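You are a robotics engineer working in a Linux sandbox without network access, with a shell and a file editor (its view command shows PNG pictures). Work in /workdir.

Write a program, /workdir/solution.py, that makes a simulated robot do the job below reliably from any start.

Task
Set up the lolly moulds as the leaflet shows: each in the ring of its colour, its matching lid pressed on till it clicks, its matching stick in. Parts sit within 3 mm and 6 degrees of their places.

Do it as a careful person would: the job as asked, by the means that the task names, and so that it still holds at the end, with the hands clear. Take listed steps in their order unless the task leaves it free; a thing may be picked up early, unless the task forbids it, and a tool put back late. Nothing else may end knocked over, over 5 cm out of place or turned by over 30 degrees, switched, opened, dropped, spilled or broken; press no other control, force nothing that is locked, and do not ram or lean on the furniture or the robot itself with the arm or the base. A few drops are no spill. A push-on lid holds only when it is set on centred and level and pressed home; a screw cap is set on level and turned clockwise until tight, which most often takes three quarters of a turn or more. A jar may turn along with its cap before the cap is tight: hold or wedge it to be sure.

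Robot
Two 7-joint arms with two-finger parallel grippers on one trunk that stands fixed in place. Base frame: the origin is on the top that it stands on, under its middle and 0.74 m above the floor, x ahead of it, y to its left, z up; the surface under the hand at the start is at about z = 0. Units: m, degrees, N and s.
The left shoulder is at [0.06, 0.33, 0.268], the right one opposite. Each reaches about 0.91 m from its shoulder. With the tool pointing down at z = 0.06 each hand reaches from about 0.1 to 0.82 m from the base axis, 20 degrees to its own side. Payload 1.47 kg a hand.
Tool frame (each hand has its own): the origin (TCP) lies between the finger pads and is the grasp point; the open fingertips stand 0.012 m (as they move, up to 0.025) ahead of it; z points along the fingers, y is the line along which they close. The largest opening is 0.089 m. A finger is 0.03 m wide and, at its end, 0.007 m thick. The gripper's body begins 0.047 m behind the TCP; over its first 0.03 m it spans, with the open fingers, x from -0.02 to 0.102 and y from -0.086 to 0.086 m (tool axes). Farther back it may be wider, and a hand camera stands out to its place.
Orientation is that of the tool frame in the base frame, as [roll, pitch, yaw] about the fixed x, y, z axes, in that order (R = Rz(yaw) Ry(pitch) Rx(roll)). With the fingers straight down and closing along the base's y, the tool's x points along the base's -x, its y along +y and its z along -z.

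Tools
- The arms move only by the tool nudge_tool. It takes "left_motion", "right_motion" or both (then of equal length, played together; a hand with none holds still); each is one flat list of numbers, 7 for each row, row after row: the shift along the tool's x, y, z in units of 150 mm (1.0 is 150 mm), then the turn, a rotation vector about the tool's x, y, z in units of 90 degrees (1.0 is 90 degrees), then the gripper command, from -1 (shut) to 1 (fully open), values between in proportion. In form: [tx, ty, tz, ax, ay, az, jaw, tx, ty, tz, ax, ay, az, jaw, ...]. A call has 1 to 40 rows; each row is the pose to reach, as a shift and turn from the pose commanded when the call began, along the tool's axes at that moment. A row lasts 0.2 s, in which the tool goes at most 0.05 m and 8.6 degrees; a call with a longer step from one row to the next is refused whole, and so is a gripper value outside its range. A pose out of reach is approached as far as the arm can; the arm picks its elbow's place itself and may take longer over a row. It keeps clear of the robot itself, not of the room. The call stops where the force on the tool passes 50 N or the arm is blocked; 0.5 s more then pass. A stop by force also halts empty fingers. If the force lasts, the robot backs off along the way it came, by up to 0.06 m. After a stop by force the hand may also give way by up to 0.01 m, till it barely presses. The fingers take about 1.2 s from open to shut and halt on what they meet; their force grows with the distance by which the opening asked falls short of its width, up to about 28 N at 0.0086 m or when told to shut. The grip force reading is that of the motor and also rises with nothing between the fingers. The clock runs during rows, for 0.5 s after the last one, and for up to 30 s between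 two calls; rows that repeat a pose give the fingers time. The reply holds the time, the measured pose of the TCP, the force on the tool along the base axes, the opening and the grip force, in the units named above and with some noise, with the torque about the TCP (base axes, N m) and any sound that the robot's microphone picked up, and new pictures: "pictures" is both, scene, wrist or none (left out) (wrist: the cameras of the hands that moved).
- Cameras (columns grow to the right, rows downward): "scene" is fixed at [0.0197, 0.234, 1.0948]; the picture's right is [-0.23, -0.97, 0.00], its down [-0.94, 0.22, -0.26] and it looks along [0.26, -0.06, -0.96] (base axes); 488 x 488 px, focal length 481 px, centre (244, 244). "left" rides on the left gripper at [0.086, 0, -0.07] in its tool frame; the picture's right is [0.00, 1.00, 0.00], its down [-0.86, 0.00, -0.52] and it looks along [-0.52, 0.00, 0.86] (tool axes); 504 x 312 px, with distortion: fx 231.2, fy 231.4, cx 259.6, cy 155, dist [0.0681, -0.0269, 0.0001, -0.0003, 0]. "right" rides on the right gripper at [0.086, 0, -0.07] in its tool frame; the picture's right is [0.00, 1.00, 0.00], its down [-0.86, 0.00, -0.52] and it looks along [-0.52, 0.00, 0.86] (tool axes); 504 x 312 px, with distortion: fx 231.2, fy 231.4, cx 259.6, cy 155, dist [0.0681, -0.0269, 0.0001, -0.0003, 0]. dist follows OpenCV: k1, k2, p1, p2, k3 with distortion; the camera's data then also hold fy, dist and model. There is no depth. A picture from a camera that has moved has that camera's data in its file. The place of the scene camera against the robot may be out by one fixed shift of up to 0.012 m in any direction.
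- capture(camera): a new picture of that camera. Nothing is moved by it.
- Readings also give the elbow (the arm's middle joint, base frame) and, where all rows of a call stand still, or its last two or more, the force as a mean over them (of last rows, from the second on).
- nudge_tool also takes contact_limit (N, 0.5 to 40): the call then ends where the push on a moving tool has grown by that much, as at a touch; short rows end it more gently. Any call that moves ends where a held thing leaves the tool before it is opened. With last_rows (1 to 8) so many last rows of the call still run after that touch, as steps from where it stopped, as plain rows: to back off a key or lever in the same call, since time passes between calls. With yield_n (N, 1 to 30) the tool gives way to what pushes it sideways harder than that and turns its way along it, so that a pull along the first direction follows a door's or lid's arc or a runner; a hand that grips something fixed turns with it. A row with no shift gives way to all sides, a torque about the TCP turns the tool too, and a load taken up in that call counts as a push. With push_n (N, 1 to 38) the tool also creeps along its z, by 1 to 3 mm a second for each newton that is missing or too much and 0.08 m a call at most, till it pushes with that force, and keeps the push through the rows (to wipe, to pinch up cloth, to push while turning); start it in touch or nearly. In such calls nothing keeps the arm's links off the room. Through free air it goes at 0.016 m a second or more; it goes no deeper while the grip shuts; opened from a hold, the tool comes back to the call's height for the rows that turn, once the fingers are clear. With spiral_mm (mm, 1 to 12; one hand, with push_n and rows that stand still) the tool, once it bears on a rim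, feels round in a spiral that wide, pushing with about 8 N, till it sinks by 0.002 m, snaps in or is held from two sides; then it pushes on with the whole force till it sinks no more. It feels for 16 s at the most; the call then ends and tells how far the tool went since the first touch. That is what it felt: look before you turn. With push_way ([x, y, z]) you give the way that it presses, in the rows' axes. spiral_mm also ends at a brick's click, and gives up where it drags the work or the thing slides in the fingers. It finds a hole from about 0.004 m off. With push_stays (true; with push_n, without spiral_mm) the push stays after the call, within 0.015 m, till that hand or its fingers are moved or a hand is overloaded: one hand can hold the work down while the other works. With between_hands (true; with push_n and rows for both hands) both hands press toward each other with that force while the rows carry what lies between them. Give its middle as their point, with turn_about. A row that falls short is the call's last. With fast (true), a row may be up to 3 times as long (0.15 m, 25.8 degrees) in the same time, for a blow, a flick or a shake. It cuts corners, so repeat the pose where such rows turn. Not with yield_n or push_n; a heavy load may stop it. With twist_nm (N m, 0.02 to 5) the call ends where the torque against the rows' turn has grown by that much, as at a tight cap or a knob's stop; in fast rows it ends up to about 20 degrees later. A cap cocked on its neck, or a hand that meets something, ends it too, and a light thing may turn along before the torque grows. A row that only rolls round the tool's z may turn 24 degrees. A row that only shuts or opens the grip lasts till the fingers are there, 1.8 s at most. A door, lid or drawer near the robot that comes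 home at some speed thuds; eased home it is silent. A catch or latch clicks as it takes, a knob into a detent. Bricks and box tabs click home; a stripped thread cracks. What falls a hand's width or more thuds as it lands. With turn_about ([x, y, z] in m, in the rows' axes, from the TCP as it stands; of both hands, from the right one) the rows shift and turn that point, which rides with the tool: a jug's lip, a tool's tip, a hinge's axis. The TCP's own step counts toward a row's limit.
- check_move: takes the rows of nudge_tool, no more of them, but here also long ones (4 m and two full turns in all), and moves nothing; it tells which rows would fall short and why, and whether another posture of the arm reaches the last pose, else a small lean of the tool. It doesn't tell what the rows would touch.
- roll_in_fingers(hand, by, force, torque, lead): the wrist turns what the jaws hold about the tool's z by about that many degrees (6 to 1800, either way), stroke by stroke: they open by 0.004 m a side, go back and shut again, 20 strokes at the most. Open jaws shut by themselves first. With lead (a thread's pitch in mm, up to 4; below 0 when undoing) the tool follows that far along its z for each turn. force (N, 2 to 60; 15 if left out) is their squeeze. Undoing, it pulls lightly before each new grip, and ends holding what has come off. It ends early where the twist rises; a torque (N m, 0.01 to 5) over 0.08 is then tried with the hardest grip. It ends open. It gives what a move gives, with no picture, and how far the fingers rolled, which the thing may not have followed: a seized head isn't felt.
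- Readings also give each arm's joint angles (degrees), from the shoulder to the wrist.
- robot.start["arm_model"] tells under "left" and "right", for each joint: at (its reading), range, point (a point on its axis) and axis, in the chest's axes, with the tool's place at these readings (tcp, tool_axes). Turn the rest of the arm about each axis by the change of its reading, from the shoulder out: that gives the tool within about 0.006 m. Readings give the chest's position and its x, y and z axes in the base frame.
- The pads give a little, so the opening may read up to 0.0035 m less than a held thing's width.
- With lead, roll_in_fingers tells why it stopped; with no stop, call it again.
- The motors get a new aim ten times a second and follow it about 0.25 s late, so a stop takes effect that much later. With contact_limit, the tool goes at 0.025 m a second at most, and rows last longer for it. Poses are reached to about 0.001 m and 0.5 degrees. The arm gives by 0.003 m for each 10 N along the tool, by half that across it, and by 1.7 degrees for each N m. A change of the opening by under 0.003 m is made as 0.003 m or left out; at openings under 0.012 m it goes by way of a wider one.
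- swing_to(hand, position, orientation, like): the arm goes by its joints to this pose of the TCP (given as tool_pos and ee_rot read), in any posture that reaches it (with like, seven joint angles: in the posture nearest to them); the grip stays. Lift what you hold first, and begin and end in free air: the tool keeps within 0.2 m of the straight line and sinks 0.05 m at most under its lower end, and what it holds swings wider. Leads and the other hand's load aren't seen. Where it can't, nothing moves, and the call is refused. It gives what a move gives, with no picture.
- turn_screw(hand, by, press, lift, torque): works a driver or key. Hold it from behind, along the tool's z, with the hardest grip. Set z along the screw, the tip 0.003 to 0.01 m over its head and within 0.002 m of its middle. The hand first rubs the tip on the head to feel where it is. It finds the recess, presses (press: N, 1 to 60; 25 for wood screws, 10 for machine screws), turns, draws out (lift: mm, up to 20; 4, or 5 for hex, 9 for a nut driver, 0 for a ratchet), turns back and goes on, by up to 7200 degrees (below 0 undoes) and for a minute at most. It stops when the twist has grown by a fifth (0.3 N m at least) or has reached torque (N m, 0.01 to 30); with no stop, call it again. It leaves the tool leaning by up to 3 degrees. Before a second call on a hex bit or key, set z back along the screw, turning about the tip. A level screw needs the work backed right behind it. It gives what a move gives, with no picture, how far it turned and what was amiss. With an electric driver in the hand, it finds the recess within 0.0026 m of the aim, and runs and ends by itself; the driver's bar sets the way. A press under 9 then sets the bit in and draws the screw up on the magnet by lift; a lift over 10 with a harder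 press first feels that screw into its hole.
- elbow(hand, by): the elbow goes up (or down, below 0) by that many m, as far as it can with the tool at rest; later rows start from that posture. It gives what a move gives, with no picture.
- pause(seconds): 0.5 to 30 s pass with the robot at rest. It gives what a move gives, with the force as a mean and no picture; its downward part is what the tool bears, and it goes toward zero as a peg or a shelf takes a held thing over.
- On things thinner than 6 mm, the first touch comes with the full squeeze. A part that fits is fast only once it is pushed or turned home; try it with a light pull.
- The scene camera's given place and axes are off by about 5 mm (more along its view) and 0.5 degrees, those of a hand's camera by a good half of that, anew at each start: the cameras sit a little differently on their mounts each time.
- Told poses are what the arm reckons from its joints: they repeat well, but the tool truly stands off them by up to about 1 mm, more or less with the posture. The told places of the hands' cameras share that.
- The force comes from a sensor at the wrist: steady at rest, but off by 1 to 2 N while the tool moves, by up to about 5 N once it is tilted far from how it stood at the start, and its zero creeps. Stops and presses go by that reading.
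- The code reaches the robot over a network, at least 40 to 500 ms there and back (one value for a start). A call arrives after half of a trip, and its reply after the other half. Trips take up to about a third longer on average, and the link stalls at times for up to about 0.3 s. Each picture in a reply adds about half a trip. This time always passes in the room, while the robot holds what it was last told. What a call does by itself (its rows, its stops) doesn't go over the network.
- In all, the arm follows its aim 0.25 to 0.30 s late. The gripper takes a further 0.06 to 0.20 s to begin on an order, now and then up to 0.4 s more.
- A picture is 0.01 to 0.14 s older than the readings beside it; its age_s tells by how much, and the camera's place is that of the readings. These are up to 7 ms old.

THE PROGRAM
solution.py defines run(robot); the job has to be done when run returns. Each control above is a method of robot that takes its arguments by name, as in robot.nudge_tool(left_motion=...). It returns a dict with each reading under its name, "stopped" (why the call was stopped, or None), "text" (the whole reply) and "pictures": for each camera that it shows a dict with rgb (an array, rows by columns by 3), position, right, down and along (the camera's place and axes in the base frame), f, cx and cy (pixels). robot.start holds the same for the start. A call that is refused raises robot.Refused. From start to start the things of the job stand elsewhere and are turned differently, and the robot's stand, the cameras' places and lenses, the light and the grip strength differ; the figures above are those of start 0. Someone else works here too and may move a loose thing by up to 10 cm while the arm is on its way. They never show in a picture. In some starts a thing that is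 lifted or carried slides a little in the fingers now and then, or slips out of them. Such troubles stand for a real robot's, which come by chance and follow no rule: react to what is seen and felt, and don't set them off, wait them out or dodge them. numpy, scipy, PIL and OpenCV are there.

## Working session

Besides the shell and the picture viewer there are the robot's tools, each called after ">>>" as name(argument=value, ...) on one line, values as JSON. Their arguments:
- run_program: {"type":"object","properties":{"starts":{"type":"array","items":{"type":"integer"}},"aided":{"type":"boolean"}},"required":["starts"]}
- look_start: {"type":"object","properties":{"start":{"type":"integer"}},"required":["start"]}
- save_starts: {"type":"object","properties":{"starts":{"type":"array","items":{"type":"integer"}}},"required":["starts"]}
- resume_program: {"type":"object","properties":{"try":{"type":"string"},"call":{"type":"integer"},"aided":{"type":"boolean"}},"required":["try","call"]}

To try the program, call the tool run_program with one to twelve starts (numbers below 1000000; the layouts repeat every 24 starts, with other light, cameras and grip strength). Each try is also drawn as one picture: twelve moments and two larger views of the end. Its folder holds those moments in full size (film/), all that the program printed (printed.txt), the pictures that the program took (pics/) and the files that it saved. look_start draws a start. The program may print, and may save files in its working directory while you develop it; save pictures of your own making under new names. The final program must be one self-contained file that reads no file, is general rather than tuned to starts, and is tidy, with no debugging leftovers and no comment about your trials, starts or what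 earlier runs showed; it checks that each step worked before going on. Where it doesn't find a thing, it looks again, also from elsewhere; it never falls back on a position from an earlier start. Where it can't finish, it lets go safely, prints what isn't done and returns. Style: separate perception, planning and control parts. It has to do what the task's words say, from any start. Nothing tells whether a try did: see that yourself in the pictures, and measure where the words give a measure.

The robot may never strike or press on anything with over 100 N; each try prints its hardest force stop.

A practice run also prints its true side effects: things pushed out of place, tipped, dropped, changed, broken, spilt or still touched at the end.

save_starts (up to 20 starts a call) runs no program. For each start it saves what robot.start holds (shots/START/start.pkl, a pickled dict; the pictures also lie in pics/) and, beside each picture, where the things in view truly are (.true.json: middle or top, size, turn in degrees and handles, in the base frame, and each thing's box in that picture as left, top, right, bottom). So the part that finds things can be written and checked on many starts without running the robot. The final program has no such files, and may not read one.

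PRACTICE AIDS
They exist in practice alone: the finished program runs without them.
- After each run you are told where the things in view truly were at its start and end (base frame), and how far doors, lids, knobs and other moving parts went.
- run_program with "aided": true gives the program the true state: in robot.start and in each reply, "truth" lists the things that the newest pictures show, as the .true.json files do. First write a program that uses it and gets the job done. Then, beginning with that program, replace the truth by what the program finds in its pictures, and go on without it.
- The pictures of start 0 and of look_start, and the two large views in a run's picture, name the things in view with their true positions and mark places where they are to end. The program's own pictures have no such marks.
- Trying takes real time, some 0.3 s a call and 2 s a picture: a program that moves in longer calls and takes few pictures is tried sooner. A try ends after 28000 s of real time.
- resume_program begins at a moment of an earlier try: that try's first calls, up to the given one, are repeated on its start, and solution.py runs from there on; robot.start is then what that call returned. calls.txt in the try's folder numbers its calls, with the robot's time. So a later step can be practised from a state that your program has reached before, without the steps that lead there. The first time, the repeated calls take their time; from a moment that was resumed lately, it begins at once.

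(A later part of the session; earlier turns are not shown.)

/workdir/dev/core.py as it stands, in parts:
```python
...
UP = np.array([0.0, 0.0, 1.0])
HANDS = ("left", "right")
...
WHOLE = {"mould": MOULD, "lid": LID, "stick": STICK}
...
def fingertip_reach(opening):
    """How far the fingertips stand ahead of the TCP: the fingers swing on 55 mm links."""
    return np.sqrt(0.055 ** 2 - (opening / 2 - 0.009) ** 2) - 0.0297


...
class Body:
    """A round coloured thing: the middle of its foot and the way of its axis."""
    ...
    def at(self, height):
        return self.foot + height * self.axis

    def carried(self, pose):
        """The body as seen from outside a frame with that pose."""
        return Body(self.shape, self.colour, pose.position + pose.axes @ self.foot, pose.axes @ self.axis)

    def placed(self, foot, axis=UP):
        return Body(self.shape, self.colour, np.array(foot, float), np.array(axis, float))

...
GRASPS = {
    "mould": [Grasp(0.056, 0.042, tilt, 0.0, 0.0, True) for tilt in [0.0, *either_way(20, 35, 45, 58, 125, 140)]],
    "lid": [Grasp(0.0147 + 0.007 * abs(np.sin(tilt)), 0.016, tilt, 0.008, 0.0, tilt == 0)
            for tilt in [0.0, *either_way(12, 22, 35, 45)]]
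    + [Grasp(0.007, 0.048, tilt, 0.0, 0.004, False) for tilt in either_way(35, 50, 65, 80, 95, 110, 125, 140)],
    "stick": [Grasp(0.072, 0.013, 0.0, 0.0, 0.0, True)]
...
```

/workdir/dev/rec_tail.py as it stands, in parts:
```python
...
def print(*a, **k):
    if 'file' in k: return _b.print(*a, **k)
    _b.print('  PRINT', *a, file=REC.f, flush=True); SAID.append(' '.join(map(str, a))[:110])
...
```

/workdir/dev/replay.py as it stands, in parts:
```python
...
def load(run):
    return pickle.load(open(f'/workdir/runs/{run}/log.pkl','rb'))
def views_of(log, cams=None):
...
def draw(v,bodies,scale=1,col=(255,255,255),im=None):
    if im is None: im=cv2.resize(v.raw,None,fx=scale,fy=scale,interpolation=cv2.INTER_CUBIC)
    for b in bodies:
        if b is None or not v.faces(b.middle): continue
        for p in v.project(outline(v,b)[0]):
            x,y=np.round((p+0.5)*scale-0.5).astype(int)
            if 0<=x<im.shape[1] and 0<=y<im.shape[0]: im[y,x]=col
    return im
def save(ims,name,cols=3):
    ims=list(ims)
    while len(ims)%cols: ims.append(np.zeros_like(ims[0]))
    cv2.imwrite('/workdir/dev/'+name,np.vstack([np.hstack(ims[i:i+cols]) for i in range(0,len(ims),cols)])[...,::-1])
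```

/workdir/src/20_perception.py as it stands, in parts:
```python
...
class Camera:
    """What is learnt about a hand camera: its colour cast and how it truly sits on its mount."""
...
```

```bash
cd /workdir && f=runs/015_start2/calls.log; grep -E "PRINT|NOTE|REFUSED|gone|no route|special|upright|fallen|anyhow|neck" $f | cut -c1-200; echo; grep -E "placed" $f | cut -c1-100
```

```text
      gone ('lid', 'yellow') [560. -28.   0.] 0.54
      upright ('lid', 'yellow') [561. -27.   0.] 0.99 198
      special ('mould', 'yellow') [0.127 0.183 0.   ] left 1 0 True
      special ('lid', 'yellow') [ 0.561 -0.027  0.   ] left 0 -12 False
      upright ('lid', 'yellow') [520. -68.   0.] 0.99 196
      special ('lid', 'blue') [0.091 0.001 0.   ] right 0 35 False
      upright ('lid', 'blue') [520. -70.   0.] 0.97 193
  PRINT green stick: it is not seen in its place
  PRINT yellow stick: it is not seen in its place
      anyhow ('stick', 'yellow') 0.33 [569. 204.  96.] 161 0.9
      anyhow ('stick', 'yellow') 0.5 [575. 209.  98.] 150 0.94
      fallen ('stick', 'yellow') [572.3 209.5 100.8] [-0.44 -0.11 -0.89] 153
  PRINT yellow stick: out of reach for now
  PRINT red stick: it is not seen in its place
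  PRINT purple stick: it is not seen in its place
  PRINT blue stick: it is not seen in its place
  PRINT orange stick: it is not seen in its place
      anyhow ('stick', 'orange') 0.5 [ 382. -250.   13.] 103 0.19
      anyhow ('stick', 'orange') 0.5 [ 398. -106.   52.] 106 0.53
      anyhow ('stick', 'orange') 0.5 [ 399. -165.   61.] 70 0.3
      anyhow ('stick', 'orange') 0.5 [ 394. -143.   80.] 78 0.32
      anyhow ('stick', 'orange') 0.5 [351. -80. 127.] 122 0.28
      anyhow ('stick', 'orange') 0.5 [ 377. -148.   99.] 121 0.35
  PRINT yellow stick: out of reach for now
  PRINT yellow stick: out of reach for now
  PRINT Not done: yellow stick

      placed ('mould', 'green') [-0.6 -0.1  0. ] 0.96 26
      placed ('mould', 'red') [0.9 1.4 0. ] 0.96 22
      placed ('mould', 'purple') [ 1.4 -0.5  0. ] 0.96 22
      placed ('mould', 'yellow') [-0.2 -0.6  0. ] 1.0 26
      placed ('mould', 'orange') [-0.2 -0.1  0. ] 1.0 27
      placed ('mould', 'blue') [-0.3  0.2  0. ] 1.0 24
      placed ('lid', 'orange') [ 0.9 -0.9  0. ] 1.0 56
      placed ('lid', 'red') [ 0.3 -0.   0. ] 1.0 51
      placed ('lid', 'purple') [0.9 0.  0. ] 1.0 50
      placed ('lid', 'green') [1.  0.4 0. ] 1.0 49
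      placed ('lid', 'yellow') [0. 0. 0.] 0.0 0
      placed ('lid', 'yellow') [2.  0.4 0. ] 1.0 55
      placed ('lid', 'blue') [0. 0. 0.] 0.0 0
      placed ('lid', 'blue') [ 0.  -0.3  0. ] 1.0 51
      placed ('stick', 'green') [0. 0. 0.] 0.0 0
      placed ('stick', 'green') [0. 0. 0.] 0.0 0
      placed ('stick', 'green') [0. 0. 0.] 0.0 0
      placed ('stick', 'green') [0.5 0.  0. ] 0.83 30
      placed ('stick', 'yellow') [0. 0. 0.] 0.0 0
      placed ('stick', 'yellow') [0. 0. 0.] 0.0 0
      placed ('stick', 'red') [0. 0. 0.] 0.0 0
      placed ('stick', 'red') [-0.2  0.1  0. ] 0.64 9
      placed ('stick', 'purple') [0. 0. 0.] 0.0 0
      placed ('stick', 'purple') [0. 0. 0.] 0.0 0
      placed ('stick', 'purple') [-0.1 -0.1  0. ] 0.76 25
      placed ('stick', 'blue') [0. 0. 0.] 0.0 0
      placed ('stick', 'blue') [0. 0. 0.] 0.0 0
      placed ('stick', 'blue') [0.4 0.8 0. ] 0.9 26
      placed ('stick', 'orange') [0. 0. 0.] 0.0 0
      placed ('stick', 'orange') [0. 0. 0.] 0.0 0
      placed ('stick', 'orange') [-0.3  0.6  0. ] 0.79 19
      placed ('stick', 'blue') [0.8 0.8 0. ] 0.94 17
      placed ('stick', 'green') [-0.2 -0.3  0. ] 1.0 22
      placed ('stick', 'orange') [-0.5  0.6  0. ] 0.91 10
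      placed ('stick', 'purple') [-0.1  0.3  0. ] 0.95 19
      placed ('stick', 'red') [-0.8  0.4  0. ] 0.83 25
```

```bash
cd /workdir && f=runs/015_start2/calls.log; grep -E " load | high " $f | cut -c7-120
```

```text
load ('mould', 'green') [-1.6  0.1  1.2] [ 1.1 -0.1  0. ] 0.99 112 
load ('mould', 'green') [ 0.3 -0.1 -3.3] [-0.1  0.2  0. ] 0.95 74 SLID
load ('mould', 'green') [ 0.3 -0.2  3.5] [-0.2  0.2  0. ] 1.0 38 SLID
high -0.2
load ('mould', 'red') [-2.2  0.8  1. ] [ 1.5 -0.3  0. ] 0.94 101 SLID
load ('mould', 'red') [-0.1 -0.4  0.4] [0.2 0.2 0. ] 0.97 73 
load ('mould', 'red') [-0.1  0.  -0.9] [0.4 0.  0. ] 1.0 52 
high -0.6
load ('mould', 'purple') [-2.4 -0.4  1.3] [1.2 0.2 0. ] 0.81 91 SLID
load ('mould', 'purple') [-0.7 -0.2  0.2] [0.7 0.5 0. ] 0.97 101 
load ('mould', 'purple') [-1.1  0.1 -0.5] [1.3 0.  0. ] 1.0 57 
high -1.3
load ('mould', 'yellow') [-1.4  0.   0.9] [0.9 0.2 0. ] 0.99 80 
load ('mould', 'yellow') [-0.6 -0.   1.8] [-0.   0.3  0. ] 1.0 107 
load ('mould', 'yellow') [1.3 0.4 0.3] [-0.9  0.   0. ] 1.0 53 
high -0.3
load ('mould', 'orange') [-1.5 -0.3  0.7] [1.  0.6 0. ] 0.98 101 
load ('mould', 'orange') [-1.7 -0.2  1.3] [1.  0.2 0. ] 0.82 87 
load ('mould', 'orange') [-0.6 -0.   0. ] [ 0.7 -0.2  0. ] 0.89 48 
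high 0.0
load ('mould', 'blue') [-0.8  0.   0.4] [1.1 0.  0. ] 0.97 109 
load ('mould', 'blue') [-0.3  0.2  1.5] [0.  0.1 0. ] 0.95 101 
load ('mould', 'blue') [0.4 0.4 0.9] [ 0.1 -0.1 -0. ] 1.0 55 
high -0.2
load ('lid', 'orange') [ 1.2  0.5 -1.7] [-2.4 -0.1  0.1] 0.99 81 SLID
load ('lid', 'orange') [-0.1 -0.3 -0.1] [ 1. -0. -0.] 0.99 82 
load ('lid', 'orange') [ 0.3 -0.3 -0.5] [ 0.2  0.2 -0. ] 0.95 39 
high 3.1
load ('lid', 'red') [ 1.1  0.4 -1.3] [-2. -0.  0.] 1.0 79 
load ('lid', 'red') [ 1.1  0.6 -0.4] [-2.  -0.1  0. ] 1.0 81 
load ('lid', 'red') [ 0.8 -0.1 -0.5] [-0.6  0.1  0. ] 0.97 37 
high 1.4
load ('lid', 'purple') [ 0.9  0.2 -1.4] [-1.5  0.1  0. ] 0.96 76 
load ('lid', 'purple') [ 0.8  0.5 -0.5] [-1.3 -0.3  0. ] 1.0 79 
load ('lid', 'purple') [ 0.2  0.4 -0.5] [ 0.3 -0.1  0. ] 1.0 38 
high 1.3
load ('lid', 'green') [ 0.6  0.2 -1.1] [-1.4 -0.1  0. ] 1.0 80 
load ('lid', 'green') [ 0.1  0.6 -0.2] [-0.1 -0.1  0. ] 0.99 79 
load ('lid', 'green') [ 0.4  0.4 -0.6] [-0.4 -0.1  0. ] 0.97 38 
high 1.6
load ('lid', 'yellow') [ 1.  0. -1.] [-2.4  0.2  0.6] 1.0 83 SLID
load ('lid', 'yellow') [-0.   0.3  0.2] [-0.  -0.1  0. ] 1.0 84 
load ('lid', 'yellow') [ 0.8  0.3 -0.7] [-1.9 -0.1  0. ] 1.0 81 
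load ('lid', 'yellow') [ 1.2  0.2 -0.8] [-2.4 -0.2  0.1] 1.0 82 SLID
load ('lid', 'yellow') [ 0.3  0.3 -0.9] [ 0.  -0.1 -0. ] 0.97 39 
high 2.5
load ('lid', 'blue') [ 0.3 -0.  -0.1] [0. 0. 0.] 1.0 29 
load ('lid', 'blue') [ 0.1 -0.   0.1] [ 0.1 -0.   0.1] 1.0 31 
load ('lid', 'blue') [ 0.9  0.3 -0.9] [-1.7 -0.2  0. ] 1.0 82 
load ('lid', 'blue') [0.1 0.4 0.4] [ 0.8 -0.3  0. ] 0.98 79 
load ('lid', 'blue') [ 0.   0.5 -0.7] [ 0.2 -0.3  0. ] 0.84 32 
high 1.2
load ('stick', 'green') [ 0.9 -0.1  0.1] [-0.5  0.1  0. ] 1.0 54 
load ('stick', 'green') [0.7 0.4 0.5] [-0.5 -0.1  0. ] 1.0 45 
load ('stick', 'green') [ 1.1  0.3 -0. ] [-0.7 -0.2  0. ] 1.0 23 
high -0.0
load ('stick', 'yellow') [-2.1  0.4  5.6] [ 1.7 -0.   0. ] 0.89 42 SLID
load ('stick', 'yellow') [ 3.  -0.3 -5. ] [-2.4  0.1 -0. ] 0.94 51 SLID
load ('stick', 'yellow') [-0.7  0.5  5.4] [ 0.7 -0.1 -0. ] 0.78 21 SLID
high -2.8
load ('stick', 'red') [1.  0.1 0.6] [-0.5  0.2  0. ] 0.93 51 
load ('stick', 'red') [0.8 0.1 0.7] [-0.8  0.1  0. ] 1.0 50 
load ('stick', 'red') [-1.3 -0.1  0.1] [0.8 0.3 0. ] 1.0 29 
high 0.1
load ('stick', 'purple') [ 0.   0.6 -1.1] [-0.2 -0.1 -0. ] 1.0 54 
load ('stick', 'purple') [ 0.4 -0.2 -0.2] [-0.4  0.1  0. ] 1.0 55 
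load ('stick', 'purple') [-0.1 -0.2 -0.2] [0.  0.2 0. ] 1.0 31 
high 0.2
load ('stick', 'blue') [0.8 0.1 0.5] [-0.6  0.3  0. ] 1.0 54 
load ('stick', 'blue') [ 1.4 -0.8  0.5] [-0.9  0.5  0. ] 1.0 54 
load ('stick', 'blue') [ 0.1 -0.7  0.7] [0.  0.6 0. ] 1.0 28 
high 0.2
load ('stick', 'orange') [0.9 0.2 0.5] [-0.7  0.2  0. ] 0.98 54 
load ('stick', 'orange') [ 0.7 -0.6 -0.5] [-0.6  0.2  0. ] 0.85 47 
load ('stick', 'orange') [-0.2 -0.2 -0.9] [ 0.1  0.1 -0. ] 0.7 21 
high 0.3
```

```bash
cd /workdir/dev && cat replay.py && cat t_slides.py && grep -n -B3 -A12 "== ('stick', 'yellow')" ../runs/015_start2/calls.log | head -40 | cut -c1-170; grep calib ../runs/015_start2/calls.log
```

```text
import pickle, sys, numpy as np, cv2
sys.path.insert(0,'/workdir/dev')
from core import *
import core
def load(run):
    return pickle.load(open(f'/workdir/runs/{run}/log.pkl','rb'))
def views_of(log, cams=None):
    start=log[0][2]
    arms={h:Arm(h,start['arm_model'][h],start['chest position']) for h in HANDS}
    cams=cams or {h:Camera(start['pictures'][h]) for h in HANDS}
    rd=dict(start); out=[]
    for n,(name,k,r) in enumerate(log):
        if isinstance(r,str) or n==0: continue
        rd={**rd,**r}
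        for h in HANDS:
            if h in r.get('pictures',{}):
                o=HANDS[1-HANDS.index(h)]
                sp=lambda h: arms[h].spheres(np.radians(rd[h+'_joint angles']),rd[h+'_gripper_width'])
                tool=Pose(np.array(rd[h+'_tool_pos']),Rotation.from_euler('xyz',rd[h+'_ee_rot'],degrees=True).as_matrix())
                v=View(r['pictures'][h],cams[h],tool,rd[h+'_gripper_width'],np.vstack([sp(h)[:np.sum(arms[h].links<5)],sp(o),MAST]))
                v.hand=h; v.call=n; v.raw=r['pictures'][h]['rgb']; v.truth=r.get('truth'); out.append(v)
    return out,cams
PAL={'red':(255,0,0),'orange':(255,140,0),'yellow':(255,255,0),'green':(0,220,0),'blue':(0,80,255),'purple':(200,0,255)}
def maskimg(v):
    im=(np.clip(v.rgb,0,255).mean(2,keepdims=True).repeat(3,2)*0.5).astype(np.uint8)
    for c,m in v.strengths.items():
        lv=COLOUR_LIMITS[c][2]
        for k,l in enumerate(lv): im[m>l]=(np.array(PAL[c])*(k+2)/(len(lv)+1)).astype(np.uint8)
    im[v.hidden>0]=im[v.hidden>0]//2+np.array([0,50,50],np.uint8)
    return im
def draw(v,bodies,scale=1,col=(255,255,255),im=None):
    if im is None: im=cv2.resize(v.raw,None,fx=scale,fy=scale,interpolation=cv2.INTER_CUBIC)
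    for b in bodies:
        if b is None or not v.faces(b.middle): continue
        for p in v.project(outline(v,b)[0]):
            x,y=np.round((p+0.5)*scale-0.5).astype(int)
            if 0<=x<im.shape[1] and 0<=y<im.shape[0]: im[y,x]=col
    return im
def save(ims,name,cols=3):
    ims=list(ims)
    while len(ims)%cols: ims.append(np.zeros_like(ims[0]))
    cv2.imwrite('/workdir/dev/'+name,np.vstack([np.hstack(ims[i:i+cols]) for i in range(0,len(ims),cols)])[...,::-1])
from replay import *
import glob,os
def scan(run):
    log=load(run); rd=dict(log[0][2]); carries=[]; cur=None; last={}; moves=[]
    for n,(name,k,r) in enumerate(log):
        if isinstance(r,str): continue
        rd={**rd,**{a:b for a,b in r.items() if b is not None}}
        h=next((h for h in HANDS if rd[h+'_finger_force']>10 and rd[h+'_gripper_width']>0.005),None)
        if h is None: cur=None
        elif cur is None: cur=[]; carries.append(cur)
        if r.get('pictures') and r.get('truth'):
            held=None
            if h:
                T=Pose(np.array(rd[h+'_tool_pos']),Rotation.from_euler('xyz',rd[h+'_ee_rot'],degrees=True).as_matrix()).inverse()
                c=[(np.linalg.norm(p),t['name'],p,t['tilt']) for t in r['truth'] for p in [T.position+T.axes@np.array(t['centre'])] if 'stand' not in t['name'] and 'holder' not in t['name']]
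                c=[x for x in c if np.hypot(x[2][0],x[2][1])<0.04 and x[0]<0.075]
                if c: b=min(c,key=lambda x:x[0]); cur.append((n,b[1],b[2],b[3])); held=b[1]; last.pop(held,None)
            for t in r['truth']:
                if t['name']==held: continue
                p=np.array(t['centre'])
                if t['name'] in last and np.linalg.norm(p-last[t['name']][1])>0.004 and not (p[2]>0.04 and p[2]>last[t['name']][1][2]+0.004): moves.append(f"{t['name']} calls {last[t['name']][0]}-{n} {last[t['name']][1]}->{p} tilt {t['tilt']}")
                last[t['name']]=(n,p)
    out=[]
    nom={'mould':0.0425,'lid':0.028,'stick':0.0475}
    for c in carries:
        if not c: continue
        kind=c[0][1].split()[-1]
        P=np.array([x[2] for x in c]); 
        if np.abs(P-[0,0,nom[kind]]).max()>0.0026 or max(x[3] for x in c)>1: out.append(c[0][1]+' '+' '.join(f'{x[0]}:{(x[2]*1000).round().astype(int)}t{x[3]}' for x in c[:4]))
    return len(carries),out,moves
for d in sorted(glob.glob('/workdir/runs/%s_start*'%sys.argv[1])):
    n,o,m=scan(os.path.basename(d)); print(os.path.basename(d),n,'carries'); 
    for x in o: print('    slide',x)
    for x in m: print('    moved',x)
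661-353 552.1 cpu0.0 swing left {} [0.3397, 0.2199, 0.2997] 0.0308 [0.2, -0.3, -0.2]   
662-354 None cpu0.0 captu left {'camera': 'left'} None None None   
663-      placed ('stick', 'green') [0.5 0.  0. ] 0.83 30
664:      == ('stick', 'yellow') [ 395. -251.   14.] Plan(cost=np.float64(2.8435234465894146), hand='left', grasp=Grasp(tip=0.072, width=0.013, tilt=0.0, aside=0.0, depth
665-355 554.9 cpu0.8 swing left {} [0.3427, -0.001, 0.4212] 0.0308 [0.0, -0.1, -0.2]   
666-356 556.8 cpu0.0 swing left {} [0.3948, -0.2513, 0.2422] 0.0308 [0.5, 0.1, 0.1]    LIKE-OFF [ 60.  46.  -0.  47.   0.  86. -60.] [58.4, 46.8, 3.7, 46.4, -2.7, 87.0, -
667-      stroke left 2.36 [ 60.  46.  -0.  47.   0.  86. -60.]
668-357 557.6 cpu0.0 nudge left {'left_motion': 1} [0.3946, -0.2512, 0.2426] 0.0308 [0.2, -0.2, 0.0]   
669-358 None cpu0.0 captu left {'camera': 'left'} None None None   
670-      sight ('stick', 'yellow') [ 0.3 -0.   0. ] 1.0 32 [ 395.3 -251.3   14. ]
671-359 559.4 cpu0.0 nudge left {'left_motion': 4} [0.3958, -0.2511, 0.1478] 0.0308 [-0.3, -0.2, 0.1]   
672-      glide err [ 0.5  0.2 -0.4] [ 0.  -0.   0.1]
673-360 None cpu0.0 captu left {'camera': 'left'} None None None   
674-      sight ('stick', 'yellow') [-0.2  0.7  0. ] 0.93 56 [ 395.1 -250.6   14. ]
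675-361 562.3 cpu0.0 nudge left {'left_motion': 10, 'contact_limit': 4.0} [0.3949, -0.2509, 0.1111] 0.0308 [0.2, -0.2, 0.0]   
676-      feel err [-0.2 -0.3 -0.1] [-0.  -0.  -0.4]
--
711-      anyhow ('stick', 'yellow') 0.33 [569. 204.  96.] 161 0.9
712-      anyhow ('stick', 'yellow') 0.5 [575. 209.  98.] 150 0.94
713-      fallen ('stick', 'yellow') [572.3 209.5 100.8] [-0.44 -0.11 -0.89] 153
714:      == ('stick', 'yellow') [594. 215. 145.] None
715-  PRINT yellow stick: out of reach for now
716-      == ('stick', 'red') [ 393. -213.   14.] Plan(cost=np.float64(2.344327062438871), hand='right', grasp=Grasp(tip=0.072, width=0.013, tilt=0.0, aside=0.0, depth=0.
717-381 595.9 cpu1.0 swing right {} [0.3939, -0.213, 0.2421] 0.0276 [0.3, -0.1, 0.4]   
718-      stroke right 1.97 [ 18. -23.   1. 137.   1.  66. 124.]
719-382 597.3 cpu0.0 nudge right {'right_motion': 1} [0.3937, -0.2126, 0.2421] 0.0304 [0.3, -0.1, 0.4]   
720-383 None cpu0.0 captu right {'camera': 'right'} None None None   
721-      sight ('stick', 'red') [-0.   0.6  0. ] 1.0 34 [ 393.4 -212.3   14. ]
722-384 599.0 cpu0.0 nudge right {'right_motion': 4} [0.3934, -0.2126, 0.1484] 0.0304 [0.0, -0.1, 0.5]   
723-      glide err [ 0.  -0.3  0.2] [-0.1  0.   0. ]
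724-385 None cpu0.0 captu right {'camera': 'right'} None None None   
725-      sight ('stick', 'red') [0.6 0.4 0. ] 0.97 59 [ 394.  -211.9   14. ]
726-386 602.0 cpu0.0 nudge right {'right_motion': 10, 'contact_limit': 4.0} [0.394, -0.2107, 0.1108] 0.0304 [0.1, -0.1, 0.4]   
--
922-495 773.3 cpu0.0 swing right {} [0.3399, -0.1997, 0.2995] 0.0276 [0.4, -0.4, 0.1]   
923-496 None cpu0.0 captu right {'camera': 'right'} None None None   
924-      placed ('stick', 'orange') [-0.3  0.6  0. ] 0.79 19
925:      == ('stick', 'yellow') [594. 215. 145.] None
926-  PRINT yellow stick: out of reach for now
927:      == ('stick', 'yellow') [594. 215. 145.] None
      calib True 5707 0.93 [-3.5  4.4  2.2] [ 0.03 -0.32 -0.38] swell -0.23
      calib True 4503 0.95 [ 0.5 -0.4 -3.4] [ 0.3   0.05 -0.16] swell -0.1
```

```bash
cd /workdir/dev && cat >> replay.py <<'EOF'
import re
def calibrated_views(run):
    """Views with the camera mounts that the run itself found."""
    log=load(run); txt=open(f'/workdir/runs/{run}/calls.log').read()
    cams={h:Camera(log[0][2]['pictures'][h]) for h in HANDS}
    for m in re.finditer(r"captu (left|right) [^\n]*\n\s+calib True \d+ \S+ \[([^\]]*)\] \[([^\]]*)\]",txt):
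        c=cams[m[1]]; c.shift=np.array(m[2].split(),float)/1000; c.twist=np.radians(np.array(m[3].split(),float)); c.calibrated=True
    return views_of(log,cams)[0],log,txt
def true_body(v,name,colour):
    for t in v.truth or []:
        w=t['name'].split()
        if w[0]==colour and w[-1]==name:
            b=Body(WHOLE[name],colour,np.zeros(3)); return b.placed(np.array(t['centre'])-b.height/2*UP),t
    return None,None
EOF
python3 - <<'EOF'
from replay import *
vs,log,txt=calibrated_views('015_start2')
calls=[(int(m[1]),m[2],m[3]) for m in re.finditer(r"\n(\d+) None[^\n]*\n\s+load \('(\w+)', '(\w+)'\)",txt)]
V={v.call:v for v in vs}
ims=[]
for n,name,c in calls:
    if (name,c) in (('mould','green'),('lid','orange'),('stick','yellow')):
        v=V[n]; g=GRASPS[name][0]
        b=Body(WHOLE[name],c,np.array([0,0,fingertip_reach(g.width)+g.tip]),-UP).carried(v.tool)
        print(n,true_body(v,name,c)[1], b.at(b.height/2).round(4))
        im=draw(v,[b],3); ims.append(im[3*90:3*260,3*180:3*340])
save(ims,'a.png',3)
EOF
```

```text
43 {'name': 'green lolly mould', 'centre': [0.31, 0.37, 0.182], 'size': [0.042, 0.042, 0.075], 'yaw': 73.0, 'tilt': 0, 'foot_top_z': [0.145, 0.22]} [0.3095 0.3699 0.1825]
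45 {'name': 'green lolly mould', 'centre': [0.228, 0.066, 0.183], 'size': [0.042, 0.042, 0.075], 'yaw': -18.0, 'tilt': 0, 'foot_top_z': [0.145, 0.221]} [0.2276 0.0661 0.1831]
47 {'name': 'green lolly mould', 'centre': [0.229, 0.067, 0.083], 'size': [0.042, 0.042, 0.075], 'yaw': -18.0, 'tilt': 0, 'foot_top_z': [0.045, 0.12]} [0.2289 0.0673 0.0831]
165 {'name': 'orange mould lid', 'centre': [0.457, -0.416, 0.157], 'size': [0.05, 0.048, 0.024], 'yaw': 27.0, 'tilt': 1, 'foot_top_z': [0.144, 0.169]} [ 0.4565 -0.4155  0.1569]
167 {'name': 'orange mould lid', 'centre': [0.291, -0.037, 0.156], 'size': [0.05, 0.048, 0.024], 'yaw': 57.0, 'tilt': 3, 'foot_top_z': [0.142, 0.169]} [ 0.2909 -0.0363  0.1558]
169 {'name': 'orange mould lid', 'centre': [0.291, -0.006, 0.1], 'size': [0.05, 0.048, 0.024], 'yaw': 57.0, 'tilt': 3, 'foot_top_z': [0.087, 0.114]} [ 0.2908 -0.0062  0.1004]
364 {'name': 'yellow lolly stick', 'centre': [0.395, -0.25, 0.195], 'size': [0.02, 0.02, 0.099], 'yaw': -88.0, 'tilt': 0, 'foot_top_z': [0.146, 0.245]} [ 0.3952 -0.2502  0.1947]
366 {'name': 'yellow lolly stick', 'centre': [0.31, -0.049, 0.2], 'size': [0.02, 0.02, 0.099], 'yaw': -102.0, 'tilt': 2, 'foot_top_z': [0.15, 0.249]} [ 0.31   -0.049   0.1996]
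368 {'name': 'yellow lolly stick', 'centre': [0.29, -0.074, 0.154], 'size': [0.02, 0.02, 0.099], 'yaw': -103.0, 'tilt': 1, 'foot_top_z': [0.104, 0.203]} [ 0.2899 -0.0742  0.1533]
```

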